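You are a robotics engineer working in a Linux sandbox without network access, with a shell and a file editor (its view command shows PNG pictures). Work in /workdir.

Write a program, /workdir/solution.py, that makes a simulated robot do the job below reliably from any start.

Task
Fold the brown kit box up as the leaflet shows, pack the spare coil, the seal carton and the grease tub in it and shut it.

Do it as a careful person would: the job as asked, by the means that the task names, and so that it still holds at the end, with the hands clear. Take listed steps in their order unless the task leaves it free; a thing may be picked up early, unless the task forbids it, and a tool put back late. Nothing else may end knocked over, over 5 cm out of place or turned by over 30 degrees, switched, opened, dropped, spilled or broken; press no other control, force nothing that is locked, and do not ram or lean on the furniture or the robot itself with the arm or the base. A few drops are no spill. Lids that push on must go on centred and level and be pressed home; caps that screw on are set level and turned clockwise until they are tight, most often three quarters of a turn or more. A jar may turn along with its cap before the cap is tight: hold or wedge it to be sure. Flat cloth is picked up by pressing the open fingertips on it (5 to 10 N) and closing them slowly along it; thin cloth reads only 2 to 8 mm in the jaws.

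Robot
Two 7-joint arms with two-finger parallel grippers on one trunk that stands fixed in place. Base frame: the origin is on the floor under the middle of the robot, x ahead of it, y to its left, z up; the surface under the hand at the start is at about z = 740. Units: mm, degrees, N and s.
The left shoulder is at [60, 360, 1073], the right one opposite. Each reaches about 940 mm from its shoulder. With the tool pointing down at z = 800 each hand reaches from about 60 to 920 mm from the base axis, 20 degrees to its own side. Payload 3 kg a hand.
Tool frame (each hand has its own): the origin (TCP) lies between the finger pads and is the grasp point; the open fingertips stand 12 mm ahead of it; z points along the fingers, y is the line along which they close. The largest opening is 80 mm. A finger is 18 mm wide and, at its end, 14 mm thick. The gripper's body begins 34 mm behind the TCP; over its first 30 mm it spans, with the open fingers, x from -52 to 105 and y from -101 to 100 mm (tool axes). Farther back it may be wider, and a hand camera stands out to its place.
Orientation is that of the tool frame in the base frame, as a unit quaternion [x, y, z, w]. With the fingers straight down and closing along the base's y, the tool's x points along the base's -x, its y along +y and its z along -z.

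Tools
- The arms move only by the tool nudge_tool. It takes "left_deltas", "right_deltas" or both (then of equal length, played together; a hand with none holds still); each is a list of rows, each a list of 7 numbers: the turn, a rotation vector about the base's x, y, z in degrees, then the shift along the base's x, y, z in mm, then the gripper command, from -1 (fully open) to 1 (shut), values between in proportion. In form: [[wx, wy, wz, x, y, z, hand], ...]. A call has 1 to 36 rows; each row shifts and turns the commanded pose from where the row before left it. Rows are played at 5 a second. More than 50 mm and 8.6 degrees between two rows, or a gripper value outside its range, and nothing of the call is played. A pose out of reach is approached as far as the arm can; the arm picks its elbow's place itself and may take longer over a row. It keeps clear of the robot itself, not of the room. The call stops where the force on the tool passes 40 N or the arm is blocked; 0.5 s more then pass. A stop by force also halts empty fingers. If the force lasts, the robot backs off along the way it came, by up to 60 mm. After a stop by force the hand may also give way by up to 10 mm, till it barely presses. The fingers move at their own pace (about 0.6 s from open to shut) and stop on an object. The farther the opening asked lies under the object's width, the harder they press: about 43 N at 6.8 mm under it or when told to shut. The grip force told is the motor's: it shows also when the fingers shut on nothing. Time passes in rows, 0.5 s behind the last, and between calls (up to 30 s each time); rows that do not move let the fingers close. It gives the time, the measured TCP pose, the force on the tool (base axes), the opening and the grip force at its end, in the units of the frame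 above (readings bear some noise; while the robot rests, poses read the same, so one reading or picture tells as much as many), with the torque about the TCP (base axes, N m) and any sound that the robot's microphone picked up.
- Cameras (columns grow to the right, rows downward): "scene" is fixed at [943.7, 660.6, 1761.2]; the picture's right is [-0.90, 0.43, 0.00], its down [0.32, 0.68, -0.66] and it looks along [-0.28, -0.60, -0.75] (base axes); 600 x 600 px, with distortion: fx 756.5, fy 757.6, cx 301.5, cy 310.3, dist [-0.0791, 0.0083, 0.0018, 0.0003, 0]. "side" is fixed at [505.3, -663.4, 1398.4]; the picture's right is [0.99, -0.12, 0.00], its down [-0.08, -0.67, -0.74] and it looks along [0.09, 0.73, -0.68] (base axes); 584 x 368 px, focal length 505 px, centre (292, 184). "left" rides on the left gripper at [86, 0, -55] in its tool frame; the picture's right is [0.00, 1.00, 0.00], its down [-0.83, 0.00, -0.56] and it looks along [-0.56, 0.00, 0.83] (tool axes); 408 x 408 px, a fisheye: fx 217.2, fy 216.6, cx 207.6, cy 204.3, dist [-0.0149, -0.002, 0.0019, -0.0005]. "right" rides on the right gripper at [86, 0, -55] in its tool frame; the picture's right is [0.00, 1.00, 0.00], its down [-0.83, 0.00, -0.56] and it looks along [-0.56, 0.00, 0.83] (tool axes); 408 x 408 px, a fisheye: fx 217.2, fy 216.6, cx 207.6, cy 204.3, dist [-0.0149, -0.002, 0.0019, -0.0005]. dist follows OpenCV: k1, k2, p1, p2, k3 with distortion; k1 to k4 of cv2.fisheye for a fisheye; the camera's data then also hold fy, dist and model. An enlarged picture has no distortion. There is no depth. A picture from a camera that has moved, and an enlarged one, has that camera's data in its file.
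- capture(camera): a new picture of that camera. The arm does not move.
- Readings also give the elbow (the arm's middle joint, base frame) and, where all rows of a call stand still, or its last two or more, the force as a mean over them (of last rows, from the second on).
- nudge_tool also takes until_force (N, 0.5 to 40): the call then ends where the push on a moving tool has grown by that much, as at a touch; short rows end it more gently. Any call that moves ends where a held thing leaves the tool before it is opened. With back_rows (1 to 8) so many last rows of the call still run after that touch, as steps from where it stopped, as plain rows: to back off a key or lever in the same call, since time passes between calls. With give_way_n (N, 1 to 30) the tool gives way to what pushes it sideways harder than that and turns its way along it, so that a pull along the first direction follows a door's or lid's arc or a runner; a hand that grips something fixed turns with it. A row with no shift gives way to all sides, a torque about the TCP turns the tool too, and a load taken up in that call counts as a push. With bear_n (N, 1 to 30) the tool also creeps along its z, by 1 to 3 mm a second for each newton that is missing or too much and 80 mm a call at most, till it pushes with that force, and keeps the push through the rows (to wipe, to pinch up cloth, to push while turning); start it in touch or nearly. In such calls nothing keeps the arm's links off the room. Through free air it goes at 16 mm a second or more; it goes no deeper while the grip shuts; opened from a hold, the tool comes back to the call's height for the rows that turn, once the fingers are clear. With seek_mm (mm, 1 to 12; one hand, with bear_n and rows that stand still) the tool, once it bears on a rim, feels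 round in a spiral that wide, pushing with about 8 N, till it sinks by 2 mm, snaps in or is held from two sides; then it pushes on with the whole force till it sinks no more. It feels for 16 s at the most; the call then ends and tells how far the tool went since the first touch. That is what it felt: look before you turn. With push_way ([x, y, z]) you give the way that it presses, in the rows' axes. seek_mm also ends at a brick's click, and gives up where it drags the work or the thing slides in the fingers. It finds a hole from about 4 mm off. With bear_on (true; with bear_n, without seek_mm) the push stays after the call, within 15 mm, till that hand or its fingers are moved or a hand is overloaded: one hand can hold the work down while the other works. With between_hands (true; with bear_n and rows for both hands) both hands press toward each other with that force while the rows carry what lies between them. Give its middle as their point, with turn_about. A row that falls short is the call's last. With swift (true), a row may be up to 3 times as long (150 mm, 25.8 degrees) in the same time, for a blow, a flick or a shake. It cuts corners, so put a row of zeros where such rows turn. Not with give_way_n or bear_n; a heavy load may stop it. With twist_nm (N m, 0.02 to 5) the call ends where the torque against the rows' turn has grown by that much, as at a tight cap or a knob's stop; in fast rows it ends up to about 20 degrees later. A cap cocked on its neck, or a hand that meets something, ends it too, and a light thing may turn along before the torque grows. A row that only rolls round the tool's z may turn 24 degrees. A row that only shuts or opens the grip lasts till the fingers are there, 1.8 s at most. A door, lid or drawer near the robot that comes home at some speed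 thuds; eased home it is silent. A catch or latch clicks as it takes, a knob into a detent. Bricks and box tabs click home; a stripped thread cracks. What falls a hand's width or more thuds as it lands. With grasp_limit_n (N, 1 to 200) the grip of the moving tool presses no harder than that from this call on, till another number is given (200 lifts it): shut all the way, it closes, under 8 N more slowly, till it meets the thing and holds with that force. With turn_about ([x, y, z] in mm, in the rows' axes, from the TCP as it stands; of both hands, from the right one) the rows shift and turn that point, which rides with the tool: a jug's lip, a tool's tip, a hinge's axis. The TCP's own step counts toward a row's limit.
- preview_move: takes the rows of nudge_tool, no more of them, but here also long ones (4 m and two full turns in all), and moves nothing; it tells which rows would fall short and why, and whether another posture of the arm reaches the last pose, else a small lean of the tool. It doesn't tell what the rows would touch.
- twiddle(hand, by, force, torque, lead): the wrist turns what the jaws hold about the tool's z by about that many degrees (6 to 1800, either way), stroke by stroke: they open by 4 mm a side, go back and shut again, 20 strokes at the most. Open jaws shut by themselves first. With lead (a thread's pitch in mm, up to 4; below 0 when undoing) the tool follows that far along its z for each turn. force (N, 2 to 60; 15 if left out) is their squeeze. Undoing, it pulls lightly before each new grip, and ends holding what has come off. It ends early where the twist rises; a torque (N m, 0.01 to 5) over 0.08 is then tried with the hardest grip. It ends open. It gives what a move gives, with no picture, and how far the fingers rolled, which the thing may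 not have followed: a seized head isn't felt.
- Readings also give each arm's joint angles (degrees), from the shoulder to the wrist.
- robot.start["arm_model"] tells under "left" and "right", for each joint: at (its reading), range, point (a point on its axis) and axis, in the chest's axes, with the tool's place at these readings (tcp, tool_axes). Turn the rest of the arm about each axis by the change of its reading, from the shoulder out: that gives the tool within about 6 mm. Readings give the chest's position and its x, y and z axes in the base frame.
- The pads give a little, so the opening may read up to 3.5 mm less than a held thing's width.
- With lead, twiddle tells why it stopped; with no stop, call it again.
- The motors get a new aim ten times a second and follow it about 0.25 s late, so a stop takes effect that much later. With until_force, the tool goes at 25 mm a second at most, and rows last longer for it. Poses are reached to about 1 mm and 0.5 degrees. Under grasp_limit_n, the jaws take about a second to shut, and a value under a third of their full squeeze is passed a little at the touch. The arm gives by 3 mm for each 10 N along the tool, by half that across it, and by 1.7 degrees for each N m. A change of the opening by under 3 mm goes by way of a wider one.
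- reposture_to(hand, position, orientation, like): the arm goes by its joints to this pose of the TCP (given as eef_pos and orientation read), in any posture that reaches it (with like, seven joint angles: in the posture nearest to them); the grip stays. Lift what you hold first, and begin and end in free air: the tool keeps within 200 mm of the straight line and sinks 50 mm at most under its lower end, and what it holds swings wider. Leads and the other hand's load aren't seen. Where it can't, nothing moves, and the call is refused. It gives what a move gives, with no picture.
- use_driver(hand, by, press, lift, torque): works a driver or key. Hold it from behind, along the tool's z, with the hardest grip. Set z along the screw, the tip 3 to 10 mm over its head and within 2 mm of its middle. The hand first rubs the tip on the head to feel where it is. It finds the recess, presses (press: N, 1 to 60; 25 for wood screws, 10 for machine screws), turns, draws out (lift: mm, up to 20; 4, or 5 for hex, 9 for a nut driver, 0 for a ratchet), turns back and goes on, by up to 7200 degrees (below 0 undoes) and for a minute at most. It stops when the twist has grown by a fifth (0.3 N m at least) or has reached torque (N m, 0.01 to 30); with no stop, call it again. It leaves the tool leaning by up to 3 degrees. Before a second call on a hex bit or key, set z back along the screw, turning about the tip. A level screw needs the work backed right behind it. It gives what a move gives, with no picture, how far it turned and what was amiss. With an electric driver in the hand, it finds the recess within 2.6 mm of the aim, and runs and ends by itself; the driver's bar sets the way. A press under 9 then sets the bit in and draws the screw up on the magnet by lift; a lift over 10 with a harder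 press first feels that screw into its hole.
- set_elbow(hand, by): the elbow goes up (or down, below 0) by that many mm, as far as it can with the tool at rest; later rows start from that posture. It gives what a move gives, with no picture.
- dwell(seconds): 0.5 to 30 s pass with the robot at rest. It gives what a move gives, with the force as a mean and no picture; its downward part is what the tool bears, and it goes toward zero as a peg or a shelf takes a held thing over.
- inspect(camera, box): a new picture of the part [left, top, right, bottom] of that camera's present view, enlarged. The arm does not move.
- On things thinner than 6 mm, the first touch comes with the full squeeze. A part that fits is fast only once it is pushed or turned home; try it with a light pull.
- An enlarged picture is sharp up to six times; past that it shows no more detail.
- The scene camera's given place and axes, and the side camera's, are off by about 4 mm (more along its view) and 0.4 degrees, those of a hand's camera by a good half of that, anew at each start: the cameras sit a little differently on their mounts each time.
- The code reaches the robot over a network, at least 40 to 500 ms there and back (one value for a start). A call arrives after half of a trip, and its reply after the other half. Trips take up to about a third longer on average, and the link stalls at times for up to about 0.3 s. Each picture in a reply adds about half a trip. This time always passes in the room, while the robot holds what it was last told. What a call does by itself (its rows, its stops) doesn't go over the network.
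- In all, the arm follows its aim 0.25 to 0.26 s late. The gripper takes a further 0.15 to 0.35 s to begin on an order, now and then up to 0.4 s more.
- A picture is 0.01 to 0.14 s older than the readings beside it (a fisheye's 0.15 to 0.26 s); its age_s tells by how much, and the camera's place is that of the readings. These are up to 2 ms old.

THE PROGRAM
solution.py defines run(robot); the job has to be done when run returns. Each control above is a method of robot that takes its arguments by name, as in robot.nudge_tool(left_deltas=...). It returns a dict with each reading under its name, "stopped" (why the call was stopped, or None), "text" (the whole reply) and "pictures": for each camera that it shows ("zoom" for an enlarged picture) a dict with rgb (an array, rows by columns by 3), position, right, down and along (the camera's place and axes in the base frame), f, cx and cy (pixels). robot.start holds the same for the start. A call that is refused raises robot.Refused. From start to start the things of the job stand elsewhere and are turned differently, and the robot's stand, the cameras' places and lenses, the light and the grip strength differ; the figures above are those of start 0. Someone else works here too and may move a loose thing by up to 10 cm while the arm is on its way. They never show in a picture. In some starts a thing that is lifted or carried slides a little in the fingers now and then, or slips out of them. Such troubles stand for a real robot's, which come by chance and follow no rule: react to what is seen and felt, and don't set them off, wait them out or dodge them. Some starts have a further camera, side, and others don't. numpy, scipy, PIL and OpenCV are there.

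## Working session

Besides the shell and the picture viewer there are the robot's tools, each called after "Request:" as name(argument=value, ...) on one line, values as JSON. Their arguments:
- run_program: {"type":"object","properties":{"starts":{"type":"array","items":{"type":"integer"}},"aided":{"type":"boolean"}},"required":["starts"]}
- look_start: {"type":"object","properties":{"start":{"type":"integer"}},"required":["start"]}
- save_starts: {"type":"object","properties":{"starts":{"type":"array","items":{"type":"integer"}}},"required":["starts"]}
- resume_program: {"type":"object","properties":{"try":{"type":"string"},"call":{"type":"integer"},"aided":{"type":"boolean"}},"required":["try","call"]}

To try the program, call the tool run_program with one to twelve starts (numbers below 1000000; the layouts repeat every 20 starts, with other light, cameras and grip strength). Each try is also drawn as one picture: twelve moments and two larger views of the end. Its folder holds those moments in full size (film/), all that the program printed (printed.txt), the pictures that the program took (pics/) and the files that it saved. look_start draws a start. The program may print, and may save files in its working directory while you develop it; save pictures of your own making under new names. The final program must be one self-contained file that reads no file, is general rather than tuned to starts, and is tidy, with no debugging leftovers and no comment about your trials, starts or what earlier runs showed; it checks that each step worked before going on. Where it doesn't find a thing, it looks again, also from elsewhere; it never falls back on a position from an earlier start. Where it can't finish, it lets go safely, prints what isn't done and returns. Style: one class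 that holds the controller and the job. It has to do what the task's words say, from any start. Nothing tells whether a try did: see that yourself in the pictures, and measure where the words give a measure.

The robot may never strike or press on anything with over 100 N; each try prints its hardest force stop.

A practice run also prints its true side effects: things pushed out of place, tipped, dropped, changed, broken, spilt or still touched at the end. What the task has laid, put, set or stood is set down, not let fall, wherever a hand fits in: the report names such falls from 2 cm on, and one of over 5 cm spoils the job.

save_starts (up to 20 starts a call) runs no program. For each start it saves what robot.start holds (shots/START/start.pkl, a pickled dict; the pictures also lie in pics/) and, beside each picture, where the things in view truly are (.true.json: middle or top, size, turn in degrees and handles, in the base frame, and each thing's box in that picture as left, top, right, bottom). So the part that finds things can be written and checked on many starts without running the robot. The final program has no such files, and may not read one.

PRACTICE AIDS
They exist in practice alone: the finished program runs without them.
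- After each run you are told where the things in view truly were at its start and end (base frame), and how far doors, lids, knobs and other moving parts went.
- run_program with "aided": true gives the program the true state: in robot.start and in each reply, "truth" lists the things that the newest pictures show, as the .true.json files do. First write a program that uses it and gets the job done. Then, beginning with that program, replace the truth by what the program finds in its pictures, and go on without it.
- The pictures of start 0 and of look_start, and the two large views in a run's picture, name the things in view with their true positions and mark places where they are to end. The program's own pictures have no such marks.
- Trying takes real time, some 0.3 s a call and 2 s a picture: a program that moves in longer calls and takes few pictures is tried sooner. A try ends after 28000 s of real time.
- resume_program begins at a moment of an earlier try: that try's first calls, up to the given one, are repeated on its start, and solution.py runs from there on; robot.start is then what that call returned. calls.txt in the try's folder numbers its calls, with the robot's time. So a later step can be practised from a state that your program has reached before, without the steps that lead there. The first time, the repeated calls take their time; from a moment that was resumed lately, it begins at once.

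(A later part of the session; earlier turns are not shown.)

```bash
cd /workdir; ls; ls dev; cat dev/mk.sh; cat dev/base.py
```

```text
__pycache__
dev
pics
runs
shots
solution.py
start0
base.py
cam.py
e.py
e1.py
fk.py
late.py
log.sh
mk.sh
mont.py
over.py
pv.py
steps.py
#!/bin/bash
# usage: mk.sh file ; builds solution.py from base + file, with console output diverted to log.txt
cd /workdir; cat dev/base.py "$@" > solution.py
cat >> solution.py <<'EOT'
_run=run
def run(robot):
    import contextlib
    import traceback
    with open('log.txt','w') as f, contextlib.redirect_stdout(f):
        try: _run(robot)
        except Exception: print(traceback.format_exc())
EOT
python3 -m py_compile solution.py
import numpy as np, cv2, pickle
from scipy.spatial.transform import Rotation as Rot
np.set_printoptions(precision=1,suppress=True,linewidth=200)
DOWN=np.array([[-1.,0,0],[0,1,0],[0,0,-1]])
def rx(a): return Rot.from_euler('x',a,degrees=True).as_matrix()
def ry(a): return Rot.from_euler('y',a,degrees=True).as_matrix()
def rz(a): return Rot.from_euler('z',a,degrees=True).as_matrix()
def cs(a): return np.cos(np.radians(a)),np.sin(np.radians(a))
H=('left','right')
def at(p,R,w=0,pt=(0,0,12)):
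    """pose with the tool point pt at p (box frame)"""
    return (np.array(p,float)-R@np.array(pt,float),R,w)
class B:
    bad=0; terse=False
    def __init__(s,robot):
        s.r=robot; s.last=robot.start; s.C=np.zeros(3); s.Q=np.eye(3); s.cmd={}; s.w={h:s.last[h+'_gripper_width'] if s.last[h+'_gripper_width']<78 else 80 for h in H}
        for h in H: s.sync(h)
    def frame(s,c,yaw): s.C=np.array([c[0],c[1],740.]); s.Q=rz(yaw)
    def T(s): return {t['name'].replace('brown kit box','').strip():t for t in s.last.get('truth',[])}
    def trueframe(s):
        T=s.T(); b=T['']; yaw=b['yaw']+90
        ax=[(np.degrees(np.arctan2(t['pivot'][1]-b['centre'][1],t['pivot'][0]-b['centre'][0]))) for k,t in T.items() if k=='lid flap']
        s.frame(b['centre'],yaw)
    def meas(s,h): return np.array(s.last[h+'_eef_pos']),Rot.from_quat(s.last[h+'_orientation']).as_matrix()
    def P(s,h,pt=(0,0,12)):
        p,R=s.meas(h); return s.Q.T@(p+R@np.array(pt,float)-s.C)
    def F(s,h): return s.Q.T@np.array(s.last[h+'_force'])
    def sync(s,h,k=1):
        p,R=s.meas(h); f=R.T@np.array(s.last[h+'_force'])
        if np.linalg.norm(f)>2.5: p=p-R@(f*[.15,.15,.3])
        if k<1:
            p0,R0=s.cmd[h]
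            if np.linalg.norm(f)>2.5: return
            p=p0+k*(p-p0); R=Rot.from_rotvec(k*Rot.from_matrix(R@R0.T).as_rotvec()).as_matrix()@R0
        s.cmd[h]=(p,R)
    def now(s,h):
        p,R=s.cmd[h]; return (s.Q.T@(p-s.C),s.Q.T@R,s.w[h])
    def go(s,left=None,right=None,step=40,turn=8,still=0,**kw):
        t={h:(v if isinstance(v,list) else [v]) for h,v in zip(H,(left,right)) if v is not None}
        rows={h:[] for h in t}; cur={h:(*s.cmd[h],s.w[h]) for h in t}; trail={h:[] for h in t}
        for k in range(max(map(len,t.values()))):
            D={}; n=1
            for h,v in t.items():
                p,R,w=v[min(k,len(v)-1)]; p=s.C+s.Q@p; R=s.Q@R; p0,R0,w0=cur[h]
                r=np.degrees(Rot.from_matrix(R@R0.T).as_rotvec()); D[h]=(r,p-p0,w0,w); cur[h]=(p,R,w)
                n=max(n,int(np.ceil(np.linalg.norm(r)/turn)),int(np.ceil(np.linalg.norm(p-p0)/step)))
            for h,(r,d,w0,w) in D.items():
                rows[h]+=[[*map(float,r/n),*map(float,d/n),float(1-w/40)] for i in range(n)]
        for h in t: rows[h]+=[[0]*6+[rows[h][-1][6]]]*still
        N=len(rows[h])
        for k in range(0,N,36):
            s.last=s.r.nudge_tool(**{h+'_deltas':rows[h][k:k+36] for h in t},**kw)
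            if s.last['stopped'] or 'out of reach' in s.last['text']: break
        bad=s.last['stopped'] or 'out of reach' in s.last['text']
        for h in t:
            s.w[h]=cur[h][2]
            if bad or 'bear_n' in kw or 'give_way_n' in kw: s.sync(h)
            else:
                s.cmd[h]=cur[h][:2]; d=[x for x in np.linalg.norm(np.array(rows[h])[:,3:6],axis=1) if x>0]
                if d: s.sync(h,.6 if len(d)>1 and max(d[-3:])<2.6 else .2)
        if bad and 'as was asked' not in (s.last['stopped'] or '') and 'held thing' not in (s.last['stopped'] or ''): s.show('!!',*[s.P(h) for h in t],N); s.bad+=1; assert s.bad<3
        return not bad
    def rel(s,h,d,w=None):
        p,R,w0=s.now(h); return (p+d,R,w0 if w is None else w)
    def bear(s,h,n,rows=4):
        s.go(**{h:s.now(h)},still=rows-1,bear_n=n,bear_on=True)
    def wait(s,t): s.last=s.r.dwell(seconds=t)
    def snap(s,cam,name,box=None):
        r=s.r.capture(camera=cam) if box is None else s.r.inspect(camera=cam,box=box)
        p=list(r['pictures'].values())[0]
        pickle.dump((p,r.get('truth')),open(name+'.pkl','wb'))
        cv2.imwrite(name+'.png',p['rgb'][:,:,::-1])
        if 'truth' in r: s.last['truth']=r['truth']
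        return p
    def zoom(s,cam,name,pt=(0,0,20),r=170):
        p=s.r.start['pictures'][cam] if cam in s.r.start.get('pictures',{}) else s.r.capture(camera=cam)['pictures'][cam]
        d=s.C+s.Q@pt-p['position']; z=d@p['along']; x=p['cx']+p['f']*(d@p['right'])/z; y=p['cy']+p['f']*(d@p['down'])/z; k=r*p['f']/z
        h,w=p['rgb'].shape[:2]
        return s.snap(cam,name,[int(max(0,x-k)),int(max(0,y-k)),int(min(w,x+k)),int(min(h,y+k))])
    def show(s,tag,*a):
        T=s.T()
        o=' '.join(f"{''.join(w[0] for w in k.split())}={t['now']:.0f}" for k,t in sorted(T.items()) if 'now' in t and abs(t['now'])>0.6 and not (s.terse and k.split()[-1] in ('ear','side','top','wall') and k!='back wall' and abs(t['now']-90)<11))
        b=T.get('')
        snd=[l[:400] for l in s.last['text'].split('\n') if not l.startswith(('left_','right_','time','chest','stops so')) and 'joints allow' not in l and 'as was asked' not in l]
        print(tag,*a,'|',o,'|',b and f"{s.Q.T@(b['centre']-s.C)} {b['yaw']:.0f} {b['tilt']}",'|',s.F('left'),s.F('right'),*[f'err{h[0]}{e}' for h in H for e in [s.Q.T@(s.meas(h)[0]-s.cmd[h][0])] if np.hypot(*e[:2])>2.5],*snd)

SG={'left':1,'right':-1}
OTHER={'left':'right','right':'left'}
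def un(a): c,s=cs(a); return np.array([c,s,0.])
Z=np.array([0,0,1.])
def ori(cam,lean=0,way=0):
    """tool down, camera toward cam (deg), the hand leaning toward way"""
    return Rot.from_rotvec(np.radians(lean)*np.cross(Z,un(way))).as_matrix()@rz(cam+180)@DOWN
def split(h,R):
    ax=np.cross(Z,-R[:,2]); n=np.linalg.norm(ax); t=ax/(n+1e-12)*np.arctan2(n,-R[2,2])
    x=Rot.from_rotvec(-t).apply(R[:,0]); mid=-57*SG[h]
    return t,(np.degrees(np.arctan2(x[1],x[0]))+180-mid+180)%360-180+mid
def low(p,R,w=0):
    """pose whose lowest fingertip corner is at height p[2], the tip's middle over p[:2]"""
    d=abs(R[2,0])*9+abs(R[2,1])*(w/2+13)
    return at(np.array(p,float)+[0,0,d],R,w)
class J(B):
    def fix(s):
        s.snap('scene','tmp'); b=s.T()['']; yaw=b['yaw']+90; y0=np.degrees(np.arctan2(s.Q[1,0],s.Q[0,0]))
        s.frame(b['centre'],(yaw-y0+90)%180-90+y0)
    def path(s,h,pose,z=110):
        p0,R0,w0=s.now(h); p,R,w=pose
        t0,y0=split(h,s.Q@R0); t1,y1=split(h,s.Q@R)
        a=np.array([p0[0],p0[1],max(z,p0[2])]); b=np.array([p[0],p[1],max(z,p[2])])
        out=[(a,R0,w0)] if p0[2]<z-1 else []
        n=int(max(abs(y1-y0)/7.5,np.linalg.norm(b-a)/42,np.degrees(np.linalg.norm(t1-t0))/3))+1
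        for k in np.linspace(0,1,n+1)[1:]:
            out.append((a+k*(b-a),s.Q.T@Rot.from_rotvec(t0+k*(t1-t0)).as_matrix()@rz(y0+k*(y1-y0))@DOWN,w))
        return out+[pose]
    Z0=110
    def travel(s,z=None,**kw): return s.go(**{h:s.path(h,p,z or s.Z0) for h,p in kw.items()},step=45,turn=8.5)
    def parkpose(s,h): return (s.Q.T@(np.array([450,300*SG[h],920.])-s.C),s.Q.T@ori(90*SG[h]),s.w[h])
    def park(s,*hs): s.travel(**{h:s.parkpose(h) for h in hs})
    def mv(s,h,pose,**kw): return s.go(**{h:pose},**kw)
    def press(s,h,n,depth=12):
        s.mv(h,s.rel(h,-depth*Z),step=2,until_force=3)
        for k in range(4):
            s.mv(h,s.now(h),still=1)
            f=s.F(h)[2]
            if f>n-2: break
            s.mv(h,s.rel(h,-(n-f)*.33*Z),step=3)
        return f
    def creep(s,h,d,force,far,k=.16,big=2):
        gone=0; n=0
        s.mv(h,s.now(h),still=1)
        while gone<far:
            f=-s.F(h)@d
            if f>force*.88: break
            x=min(big,max(.3,(force-f)*k)); gone+=x; n+=1
            s.mv(h,s.rel(h,d*x),step=.55,still=2)
        return n
    def hold(s,h,uv,R,w,n=25,z=2.8):
        s.travel(**{h:low([*uv,z+6.2],R,w)}); return s.press(h,n)
    def up(s,h,z=100): 
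        p,R,w=s.now(h); s.mv(h,[s.rel(h,k*Z) for k in (2,4,7,11,18)]+[(np.array([p[0],p[1],max(z,p[2]+18)]),R,w)])
    def lift(s,h,c,way,L,to,cam,hold,force=14):
        """friction lift of the panel hinged at c (uv), lying toward way, L long"""
        o=un(way); c=np.array([*c,0.]); R=ori(cam); tip=(0,13*np.sign(-o@R[:,1]),12)
        A=lambda r,z: at(c+r*o+z*Z,R,0,tip)
        s.travel(**{h:A(L+6,14)})
        s.mv(h,A(L+4,6),step=2); s.mv(h,A(L+4,-1.5),step=1.5,until_force=2); z0=s.P(h,tip)[2]
        hold()
        k=s.creep(h,-o,force,12)
        r0=(s.P(h,tip)-c)@o; s.show('edge',round(r0,1),round(z0,1),k)
        a=0; f=s.F(h)@o; s.log=[]
        for b in [x for x in (6,14,22,30,38,46,54,62,70,80,90) if x<to]+[to]:
            p,R,w=s.now(h); out=[]
            for t in np.linspace(a,b,4)[1:]:
                E=lambda t: o*(L*cs(t)[0]+1.4*cs(t)[1])+Z*L*cs(t)[1]
                out.append((p+E(t)-E(a)+o*np.clip((f-force)*.12,-.6,.6),R,w))
            s.mv(h,out,step=5,still=2); f=s.F(h)@o; a=b; force*=.9
            s.log.append(f'{b}:{f:.0f}/{s.F(h)[2]:.0f}')
        s.show('lift',*s.log)
    def peg(s,c,way,r,a,R):
        """closed fingers against the outer face of a panel at angle a"""
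        o=un(way); co,si=cs(a)
        return at(np.array([*c,1.4])+o*(r*co+1.4*si+9)+Z*(r*si-1.4*co),R,0)
```

```bash
cd /workdir; cat dev/steps.py; echo ------; cat dev/late.py; echo -----; cat dev/e.py
```

```text
def drag(b,to,yaw,h='right'):
    for k in range(3):
        b.hold(h,(50,0),ori(180),78,10)
        p,R,w=b.now(h); b.frame(to,yaw)
        b.mv(h,(p,R,w),step=8,turn=2); b.up(h,30); b.fix(); b.show('dragged',b.C)
        if np.linalg.norm(b.C[:2]-to)<15: break
def side(b,h):
    g=SG[h]; k=OTHER[h]
    b.lift(h,(0,81.5*g),90*g,43.5,50,180,lambda: b.hold(k,(0,-45*g),ori(-90*g,10,-90*g),50))
    b.mv(h,b.rel(h,[0,25*g,0]),step=5); b.show('rest')
    R=ori(90*g); c=(0,81.5*g)
    b.travel(z=40,**{h:at((0,145*g,8),R)})
    b.mv(h,[at((0,(81.5+9+1.4+43.5*cs(a)[0])*g,max(4,43.5*cs(a)[1]-10)),R) for a in range(25,91,5)],step=4); b.show('90')
    R=ori(90*g,8,90*g)
    b.mv(h,[b.peg(c,90*g,34,a,R) for a in range(95,166,5)],step=4,still=2); b.show(165)
    b.wait(5)
    b.mv(h,[b.peg(c,90*g,34,a,R) for a in range(160,85,-10)]+[at((0,120*g,36),R)],step=8); b.show('rel')
    b.up(k); b.show('up')
def earpeg(g,f,e,R,d=32,z=29,s=88):
    """g: side, f: -1 front, +1 back"""
    hinge=np.array([66*f,g*(81.5+(z+6)/np.tan(np.radians(s))),z]); co,si=cs(e)
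    t=np.array([f*co,-g*si,0]); n=np.array([f*si,g*co,0])
    loc=R.T@n; corner=R@np.array([9*np.clip(loc[0]*4,-1,1),13*np.clip(loc[1]*4,-1,1),0])
    sup=9*abs(loc[0])+13*abs(loc[1]); corner=corner+n*(sup-corner@n)
    return at(hinge+d*t+1.4*n+corner,R)
def ear(b,h,f,top=150):
    g=SG[h]; R=ori(180 if f<0 else 0)
    b.travel(**{h:earpeg(g,f,-45,R)})
    b.mv(h,[earpeg(g,f,e,R) for e in range(-40,91,10)],step=7); b.show('e90')
    b.mv(h,[earpeg(g,f,e,R) for e in range(100,top+1,5)],step=5,still=2); b.show('etop',b.P('left'),b.P('right'))
    b.wait(3)
    b.mv(h,[earpeg(g,f,e,R) for e in range(top-10,60,-10)],step=7); b.up(h); b.show('erel')
def die(p,n,w,t,v=0,cam=-90):
    """leading fingertip touching the surface at p (u,z) whose outward normal is n (u,z)"""
    R=ori(cam,t,180); sg=np.sign(R[0,1]); n=np.array([n[0],0,n[1]])
    k=np.clip(-sg*(R[:,1]@n)*4,-1,1)
    return at((p[0],v,p[1]),R,w,(0,sg*(w/2+6.5+6.5*k),12))
def inner(phi,r):
    """point on the inner wall's outer face, phi = wall top + inner wall angle, front wall upright"""
    a=min(phi,90); p=np.array([-69,44.9])+6.1*np.array(cs(90-a)); n=np.array(cs(180-phi))
    return p+r*np.array(cs(90-phi))+1.4*n,n
def tray(b):
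    b.trueframe(); b.park('left','right')
    drag(b,[470,-20],0); b.park('right')
    side(b,'right'); b.fix()
    b.park('left','right')
    side(b,'left'); b.fix()
    b.park('left','right')
    for h in H:
        k=OTHER[h]
        b.hold(k,(160,0),ori(0,10,0),78,20); b.fix(); ear(b,h,-1); b.up(k); b.park(h,k); b.fix()
        b.hold(k,(-115,0),ori(180),78,20); b.fix(); ear(b,h,1); b.up(k); b.park(h,k); b.fix()
    b.show('tray')
def shove(b,h,c,way,L,a0,to,R,tip,deep=12,z0=1.5):
    """face of the finger against the raised edge"""
    o=un(way); c=np.array([*c,0.])
    A=lambda r,z: at(c+r*o+z*Z,R,0,tip)
    b.mv(h,[b.rel(h,o*(L+8-(b.P(h,tip)-c)@o)),A(L+8,10),A(L+5,z0)],step=8)
    b.mv(h,A(L+4,z0),step=.5)
    b.creep(h,-o,5,14,.25,2); r=(b.P(h,tip)-c)@o; b.show('touch',round(r,1))
    b.mv(h,[A(L*cs(a)[0]-1,max(z0,L*cs(a)[1]-deep)) for a in range(a0,to+1,5)],step=3,still=2); b.show(to)
def front(b):
    h,k='left','right'; v=42
    b.lift(h,(-69,v),180,94,38,90,lambda: b.hold(k,(15,-42),ori(-90,10,-90),50),force=7)
    b.mv(h,b.rel(h,[-30,0,0]),step=5); b.show('rest')
    R=ori(90); shove(b,h,(-69,v),180,94,15,60,R,(0,13*np.sign(R[0,1]),12),deep=16)
    b.mv(h,b.rel(h,[-55,0,0]),step=6); b.show('rest')
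    b.up(k); b.fix(); b.hold(k,(160,-20),ori(0,15,0),78); b.fix()
    roll(b)
def diepose(phi,v,w=34):
    t=15 if phi<=105 else (150-phi)/3
    R=ori(90,t,180); sg=np.sign(R[0,1]); outer=phi<90-t
    r=22-(phi-75)/25+13*outer
    a=min(phi,80); n=np.array(cs(180-phi))
    p=np.array([-69,44.9])+6.1*np.array(cs(90-a))+r*np.array(cs(90-phi))+1.4*n
    return at((p[0],v,p[1]),R,w,(0,sg*(w/2+13*outer),12))
def roll(b):
    h,k='left','right'; v=42
    w,t=34,15
    W=lambda: b.last[h+'_gripper_width']
    D=lambda p,n,t=t: die(p,n,w,t,v,90)
    b.travel(**{h:D((-178,22),(-1,0))})
    P=lambda a: (-69-94*cs(a)[0]-1.4-5,max(22,94*cs(a)[1]-12))
    b.mv(h,[D(P(a),(-1,0)) for a in range(25,76,5)],step=6)
    for p0 in (0,60,90,120):
        b.mv(h,[diepose(x,v) for x in range(p0,p0+(61 if p0==0 else 31),10)],step=3,still=2); b.show('die',p0,b.P(h))
    b.mv(h,at((-64,v,18),ori(90),w),step=2,still=2); b.show('down',b.P(h))
    b.up(k); b.park(k)
    b.mv(h,at((-64,v,10),ori(90),w),step=1,still=2)
    for w in (20,0,0):
        b.mv(h,at((-64,v,10),ori(90),w),still=4)
    for i in range(12):
        b.show('pinch',W())
        if W()<10.5: break
        b.wait(3)
    b.mv(h,b.now(h),still=3,grasp_limit_n=20)
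    for i in range(4):
        b.mv(h,b.rel(h,-2.5*Z),step=.5,still=2); b.show('push',b.P(h),W())
        if b.F(h)[2]>26: break
    b.mv(h,b.rel(h,0*Z,30),still=4); b.fix(); b.show('open')
------
def reared(pose,a):
    p,R,w=pose; c=np.array([69,0,1.4]); return (c+ry(a)@(p-c),ry(a)@R,w)
def fix2(b):
    b.snap('scene','tmp'); T=b.T(); t=T['']; yaw=t['yaw']+90; y0=np.degrees(np.arctan2(b.Q[1,0],b.Q[0,0]))
    yaw=(yaw-y0+90)%180-90+y0; b.tilt=t['tilt']
    b.frame(np.array(t['centre'])+un(yaw)*69*(cs(t['tilt'])[0]-1),yaw)
J.fix=fix2
def wallgrip(w,z=12): return at((-66,42,z),ori(90),w)
def rear(b,to):
    h='left'; P=wallgrip
    b.mv(h,P(30),step=4,still=1); b.mv(h,P(0),still=5,grasp_limit_n=200); b.show('pinched')
    b.frame(to,0); b.mv(h,P(0),step=8,turn=2,still=2); b.fix(); b.show('moved')
    for k in range(0,88,22):
        b.mv(h,[reared(P(0),a) for a in np.linspace(k,k+22,7)[1:]],still=2); b.show('rear',k+22)
    b.wait(3)
    b.mv(h,[reared(P(0),a) for a in range(84,47,-4)],still=2); b.show('back')
    b.mv(h,reared(P(40),48),still=4); b.show('open')
    b.mv(h,reared(P(40,75),48),step=10); b.mv(h,b.rel(h,60*Z)); b.travel(z=230,left=b.parkpose(h)); b.fix(); b.show('reared')
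def edge(R,n):
    """tool point of the closed tips that lies farthest along n"""
    l=R.T@n; return (9*np.clip(l[0]*6,-1,1),13*np.clip(l[1]*6,-1,1),12)
def over(b,h,c,way,L,R,top,hold=5):
    o=un(way); c=np.array([*c,0.]); tip=edge(R,-o); r=L-9
    A=lambda x,z: at(c+x*o+z*Z,R,0,tip)
    b.travel(z=40,**{h:A(L+10,8)})
    b.mv(h,[A(1.4+L*cs(a)[0],max(4,L*cs(a)[1]-9)) for a in range(25,91,5)],step=4); b.show('90')
    G=lambda a: A(r*cs(a)[0]+1.4*cs(a)[1],1.4+r*cs(a)[1]-1.4*cs(a)[0])
    b.mv(h,[G(a) for a in range(95,top+1,5)],step=4,still=2); b.show(top)
    b.wait(hold)
    b.mv(h,[G(a) for a in range(top-5,65,-10)]+[A(28,28)],step=8); b.show('rel')
def wing(b,h,top):
    g=SG[h]; k=OTHER[h]; c=(198,77.5*g)
    b.lift(h,c,90*g,34,50,0,lambda: b.hold(k,(200,-48*g),ori(-90*g,15,-90*g),40))
    b.mv(h,b.rel(h,[0,25*g,0]),step=5); b.show('rest'); b.fix()
    over(b,h,c,90*g,35,ori(90*g,10,90*g),top)
    b.up(k,170); b.up(h,170); b.travel(z=170,left=b.parkpose('left'),right=b.parkpose('right')); b.fix(); b.show('wing')
def flap(b,top,hold=5):
    h,k='right','left'; c=(240.5,-48)
    b.lift(h,c,0,34,50,-90,lambda: b.hold(k,(178,46),ori(90,15,90),30,28),force=17)
    b.mv(h,b.rel(h,[22,0,0]),step=5); b.show('rest'); b.fix()
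    over(b,h,c,0,34,ori(-90,8,-90),top,hold)
    b.up(k,170); b.up(h,170); b.travel(z=170,left=b.parkpose('left'),right=b.parkpose('right')); b.fix(); b.show('flap')
def lower(b):
    h='left'; P=wallgrip; a=b.tilt
    b.travel(z=220,left=reared(P(44,80),a)); b.mv(h,reared(P(44,14),a),step=8,still=1); b.mv(h,reared(P(0,14),a),still=5); b.show('pinched')
    b.mv(h,[reared(P(0,14),x) for x in np.linspace(a,0,14)[1:]],still=2); b.show('down')
    b.mv(h,P(34,14),still=4); b.up(h,120); b.travel(z=170,left=b.parkpose(h)); b.fix(); b.show('lowered')
def pack(b,items):
    for name,h,uv in (('grease tub','right',(32,-32)),('spare coil','left',(32,36)),('seal carton','left',(-22,0))):
        t=items[name]; p=b.Q.T@(np.array(t['centre'])-b.C); yaw=t['yaw']-np.degrees(np.arctan2(b.Q[1,0],b.Q[0,0])); sx,sy=t['size'][:2]
        across=max(sx,sy) if name=='seal carton' else min(sx,sy)
        if across==sx: yaw+=90
        yaw=0 if name=='grease tub' else (yaw+90)%180-90
        R=ori(180+yaw); P=lambda z,w: at((p[0],p[1],z),R,w)
        b.travel(z=170,**{h:P(40,80)}); b.mv(h,P(8,80),step=8); b.mv(h,P(8,0),still=5,grasp_limit_n=20); w=b.last[h+'_gripper_width']
        R=ori(180); b.travel(z=170,**{h:at((*uv,30),R)}); f=b.F(h)
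        b.mv(h,at((*uv,8),R),step=2,until_force=3); b.mv(h,b.rel(h,0*Z,w+9),still=4); b.show(name,w,f,b.P(h)); b.up(h,120)
        if name!='spare coil': b.travel(z=170,**{h:b.parkpose(h)})
    b.fix()
def e_(a): return np.array([cs(a)[0],0,cs(a)[1]])
def lidpt(bw,lid,s,R,w=50,v=0):
    n=e_(bw+lid-90); tip=(edge(R,-n)[0],0,12)
    return at(np.array([69,v,1.4])+43.5*e_(bw)+s*e_(bw+lid)+1.4*n,R,w,tip)
def guide(u,z,w=50): 
    R=ori(180,35,180); return at((u,0,z),R,w,(edge(R,np.array([1,0,0]))[0],0,12))
def shut(b):
    h,k='right','left'; R=ori(0,40,0)
    S=lambda a: np.interp(a,(38,60,75,90,110),(108,100,88,72,65))
    b.travel(z=200,left=guide(-82,40),right=lidpt(30,0,108,R)); b.mv(k,guide(-72,38),step=2)
    for a0 in (35,55,75):
        b.mv(h,[lidpt(min(a,90),max(a-90,0),S(a),R) for a in range(a0,a0+20,5)],step=5,still=1); b.show('bw',a0+15)
    for a0 in (5,25,45):
        b.mv(h,[lidpt(90,a,S(90+a),R) for a in range(a0,a0+20,5)],step=4,still=1); b.show('lid',a0+15)
    b.mv(h,lidpt(90,66,65,R),step=2,still=1); b.show('lid',66)
    tuck(b)
def tuck(b):
    h,k='right','left'; R=ori(0,40,0)
    b.mv(k,[guide(-85,40),guide(-85,72)],step=6); b.mv(k,guide(-53,72),step=2,still=1); b.show('guide')
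    for a,u,z in ((70,-54,66),(74,-55,61),(78,-56,59)):
        b.go(left=guide(u,z),right=lidpt(90,a,65,R),step=1.5,still=2); b.show('tuck',a)
    b.zoom('scene','c1',(0,0,50),150)
    b.mv(k,guide(-80,62),step=3,still=1); b.show('away')
    for a in (82,86,90,93):
        b.mv(h,lidpt(90,a,65,R),step=1,still=2); b.show('lid',a)
        if b.F(h)[2]>15: break
    b.wait(3)
    for z in (2,2,4,10,40): b.mv(h,b.rel(h,z*Z),step=2 if z<20 else 8,still=2); b.show('up',z)
    b.wait(10); b.zoom('scene','c2',(0,0,50),150); b.show('10 s')
    b.wait(30); b.zoom('scene','c3',(0,0,50),150); b.show('40 s')
-----
def run(robot):
    b=J(robot); b.park('left','right')
    for y in (-40,20):
      for name,mk in (('lift',lambda u: at((u,42,-10),ori(90))),('die',lambda u: at((u,42,22),ori(90,15,180),34)),('stop',lambda u: at((u,0,33),ori(180,35,180),50))):
        b.frame((0,y),0)
        t=preview(b,'left',[(mk(400)[0]+100*Z,mk(400)[1],0)]+[mk(u) for u in range(380,100,-20)])
        print(y,name,t[:260].replace('\n',' '))
```

View /workdir/start0/pics/000_scene.png

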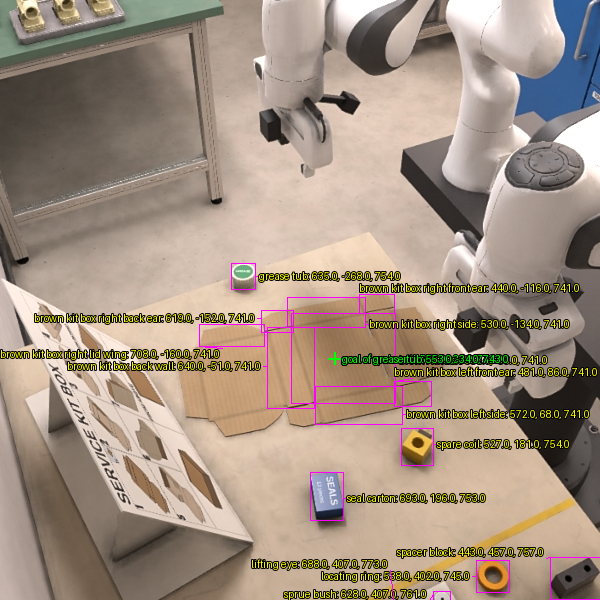

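```bash
cd /workdir; cat dev/cam.py dev/over.py dev/mont.py dev/log.sh; python3 dev/over.py; ls runs | tail -5; ls runs/004_start0; python3 -c "
import pickle
s=pickle.load(open('shots/0/start.pkl','rb'))
print(s.keys()); print({k:{a:(b if a!='rgb' else b.shape) for a,b in v.items()} for k,v in s['pictures'].items()})
"; ls shots/0 shots/0/pics; cat shots/0/pics/*scene.true.json | head -c 3000
```

```text
import numpy as np, cv2
def project(pic,P):
    d=np.asarray(P,float)-pic['position']
    x,y,z=d@pic['right'],d@pic['down'],d@pic['along']
    m=pic.get('model'); k=pic.get('dist')
    if m=='fisheye':
        r=np.hypot(x,y)+1e-9; t=np.arctan2(r,z)
        s=t*(1+k[0]*t**2+k[1]*t**4+k[2]*t**6+k[3]*t**8)/r
        a,b=x*s,y*s
    else:
        a,b=x/z,y/z
        if k is not None:
            r2=a*a+b*b; s=1+k[0]*r2+k[1]*r2**2+k[4]*r2**3
            a,b=a*s+2*k[2]*a*b+k[3]*(r2+2*a*a),b*s+k[2]*(r2+2*b*b)+2*k[3]*a*b
    return np.stack([pic['f']*a+pic['cx'],pic.get('fy',pic['f'])*b+pic['cy']],-1)
def ortho(pic,c,yaw,us,vs,z,off=-0.5):
    U,V=np.meshgrid(us,vs); a=np.radians(yaw)
    P=np.stack([c[0]+U*np.cos(a)-V*np.sin(a),c[1]+U*np.sin(a)+V*np.cos(a),U*0+z],-1)
    q=(project(pic,P)+off).astype(np.float32)
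    return cv2.remap(pic['rgb'],q[...,0],q[...,1],cv2.INTER_CUBIC)
import pickle,json,glob,sys,numpy as np,cv2
sys.path.insert(0,'dev')
from cam import *
ims=[]
for s in range(20):
    st=pickle.load(open(f'shots/{s}/start.pkl','rb'))
    pic=st['pictures']['scene']
    xs=np.arange(1100,150,-3.); ys=np.arange(480,-480,-3.)
    im=ortho(pic,(0,0),0,xs,ys,741).transpose(1,0,2).copy()
    for x in (300,500,700,900): cv2.line(im,(0,int((1100-x)/3)),(12,int((1100-x)/3)),(255,0,0),1)
    cv2.drawMarker(im,(160,int(600/3)),(255,0,0),0,8)
    cv2.putText(im,str(s),(15,15),0,.5,(255,0,0),2)
    ims.append(im)
W=np.vstack([np.hstack(ims[k:k+5]) for k in range(0,20,5)])
cv2.imwrite('/tmp/m.png',W[:,:,::-1])
import sys,glob
from PIL import Image, ImageDraw
import os
# usage: mont.py cols size files...
cols=int(sys.argv[1]); sz=int(sys.argv[2]); fs=sys.argv[3:]
rows=(len(fs)+cols-1)//cols
W=Image.new('RGB',(cols*sz,rows*sz))
for j,f in enumerate(fs):
    im=Image.open(f).convert('RGB'); k=sz/max(im.size); im=im.resize((int(im.width*k),int(im.height*k)),Image.LANCZOS)
    ImageDraw.Draw(im).text((3,3),os.path.basename(f)[:-4],fill=(255,0,0))
    W.paste(im,((j%cols)*sz,(j//cols)*sz))
W.save('/tmp/m.png')
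#!/bin/bash
cd /workdir/runs; d=$(ls | tail -1); echo $d; cut -c1-${1:-200} $d/log.txt
037_start20
038_start0
038_start20
038_start40
039_start0
calls.txt
film
film.png
leaf.pkl
leaf.png
leaf0.pkl
leaf0.png
leaf1.pkl
leaf1.png
leaf2.pkl
leaf2.png
pics
printed.txt
solution.py
top0.pkl
top0.png
top1.pkl
top1.png
top2.pkl
top2.png
top3.pkl
top3.png
topl0.pkl
topl0.png
topl1.pkl
topl1.png
topl2.pkl
topl2.png
topl3.pkl
topl3.png
topr0.pkl
topr0.png
topr1.pkl
topr1.png
topr2.pkl
topr2.png
topr3.pkl
topr3.png
topz0.pkl
topz0.png
topz1.pkl
topz1.png
topz2.pkl
topz2.png
topz3.pkl
topz3.png
dict_keys(['stopped', 'text', 'time_s', 'left_eef_pos', 'left_orientation', 'left_force', 'left_wrist_torque', 'left_gripper_width', 'left_grasp_force', 'left_joint angles', 'left_elbow', 'right_eef_pos', 'right_orientation', 'right_force', 'right_wrist_torque', 'right_gripper_width', 'right_grasp_force', 'right_joint angles', 'right_elbow', 'chest position', 'chest axes', 'pictures', 'arm_model'])
{'scene': {'position': array([ 943.7,  660.6, 1761.2]), 'right': array([-0.9036,  0.4283,  0.    ]), 'down': array([ 0.3207,  0.6767, -0.6627]), 'along': array([-0.2838, -0.5988, -0.7489]), 'f': 756.5, 'cx': 301.5, 'cy': 310.3, 'fy': 757.6, 'dist': array([-0.0791,  0.0083,  0.0018,  0.0003,  0.    ]), 'model': 'radial', 'age_s': 0.067, 'rgb': (600, 600, 3)}, 'right': {'position': array([ 453.2, -240.6, 1080.6]), 'right': array([-4.e-04,  1.e+00, -3.e-04]), 'down': array([8.265e-01, 5.000e-04, 5.629e-01]), 'along': array([ 0.5629, -0.    , -0.8265]), 'f': 217.2, 'cx': 207.6, 'cy': 204.3, 'fy': 216.6, 'dist': array([-0.0149, -0.002 ,  0.0019, -0.0005]), 'model': 'fisheye', 'age_s': 0.231, 'rgb': (408, 408, 3)}, 'left': {'position': array([ 418.7,  248.7, 1102.8]), 'right': array([-2.e-04,  1.e+00, -3.e-04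]), 'down': array([8.266e-01, 3.000e-04, 5.627e-01]), 'along': array([ 5.627e-01, -2.000e-04, -8.266e-01]), 'f': 217.2, 'cx': 207.6, 'cy': 204.3, 'fy': 216.6, 'dist': array([-0.0149, -0.002 ,  0.0019, -0.0005]), 'model': 'fisheye', 'age_s': 0.193, 'rgb': (408, 408, 3)}, 'side': {'position': array([ 505.3, -663.4, 1398.4]), 'right': array([ 0.9928, -0.1202,  0.    ]), 'down': array([-0.0813, -0.6714, -0.7366]), 'along': array([ 0.0885,  0.7313, -0.6763]), 'f': 505.0, 'cx': 292.0, 'cy': 184.0, 'age_s': 0.077, 'rgb': (368, 584, 3)}}
shots/0:
pics
start.pkl

shots/0/pics:
000_left.json
000_left.png
000_left.true.json
000_right.json
000_right.png
000_right.true.json
000_scene.json
000_scene.png
000_scene.true.json
000_side.json
000_side.png
000_side.true.json
{"time_s": 0.0, "things": [{"name": "brown kit box", "centre": [551.0, -33.0, 741.0], "size": [163.0, 138.0, 3.0], "yaw": -101.0, "tilt": 0, "foot_top_z": [740.0, 743.0], "box": [291, 313, 395, 403]}, {"name": "spare coil", "centre": [527.0, 181.0, 754.0], "size": [36.0, 44.0, 28.0], "yaw": 120.0, "tilt": 0, "foot_top_z": [740.0, 768.0], "box": [401, 428, 433, 465]}, {"name": "brown kit box inside", "top": [553.0, -34.0, 743.0], "size": [136.0, 101.0], "yaw": -101.0}, {"name": "seal carton", "centre": [693.0, 196.0, 753.0], "size": [60.0, 40.0, 26.0], "yaw": 73.0, "tilt": 0, "foot_top_z": [740.0, 766.0], "box": [310, 472, 343, 520]}, {"name": "grease tub", "centre": [635.0, -268.0, 754.0], "size": [44.0, 44.0, 27.0], "yaw": 151.0, "tilt": 0, "foot_top_z": [740.0, 767.0], "box": [231, 263, 255, 289]}, {"name": "brown kit box right side", "centre": [530.0, -134.0, 741.0], "moves": "turns", "axis": [-0.98, 0.2, 0.0], "pivot": [535.0, -113.0, 741.0], "now": 0.0, "shut_open": [90.0, 0.0], "box": [287, 297, 365, 327]}, {"name":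 "brown kit box right back ear", "centre": [619.0, -152.0, 741.0], "handles": [[637.0, -152.0, 741.0]], "moves": "turns", "axis": [-0.2, -0.98, 0.0], "pivot": [595.0, -148.0, 741.0], "now": 0.0, "shut_open": [90.0, 0.0], "box": [261, 310, 293, 332]}, {"name": "brown kit box right front ear", "centre": [440.0, -116.0, 741.0], "handles": [[420.0, -107.0, 741.0]], "moves": "turns", "axis": [0.2, 0.98, 0.0], "pivot": [466.0, -122.0, 741.0], "now": -0.0, "shut_open": [90.0, 0.0], "box": [359, 294, 394, 313]}, {"name": "brown kit box right lid wing", "centre": [708.0, -160.0, 741.0], "handles": [[715.0, -173.0, 741.0]], "moves": "turns", "axis": [-0.98, 0.2, 0.0], "pivot": [708.0, -144.0, 741.0], "now": 0.0, "shut_open": [90.0, 0.0], "box": [199, 324, 264, 346]}, {"name": "locating ring", "centre": [538.0, 402.0, 745.0], "size": [42.0, 42.0, 11.0], "yaw": 90.0, "tilt": 0, "foot_top_z": [740.0, 751.0], "box": [476, 560, 509, 592]}, {"name": "sprue bush", "centre": [628.0, 407.0, 761.0], "size": [22.0, 22.0, 34.0], "yaw": -90.0, "tilt": 0, "foot_top_z": [744.0, 777.0], "box": [433, 591, 450, 610]}, {"name": "brown kit box left front ear", "centre": [481.0, 86.0, 741.0], "handles": [[458.0, 82.0, 741.0]], "moves": "turns", "axis": [0.2, 0.98, 0.0], "pivot": [507.0, 82.0, 741.0], "now": -0.0, "shut_open": [90.0, 0.0], "box": [394, 381, 431, 406]}, {"name": "brown kit box back wall", "centre": [640.0, -51.0, 741.0], "moves": "turns", "axis": [-0.2, -0.98, 0.0], "pivot": [619.0, -47.0, 741.0], "now": -0.0, "shut_open": [90.0, 0.0], "box": [267, 327, 314, 408]}, {"name": "brown kit box left side", "centre": [572.0, 68.0, 741.0], "moves": "turns", "axis": [0.98, -0.2, 0.0], "pivot": [567.0, 47.0, 741.0], "now": 0.0, "shut_open": [90.0, 0.0], "box": [315, 386, 402, 424]}, {"name": "spacer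 block", "centre": [443.0, 457.0, 757.0], "size": [24.0, 58.0, 34.0], "yaw": -90.0, "tilt": 0, "foot_top_z": [740.0, 774.0], "box": [550, 557, 601, 599]}, {"na
```

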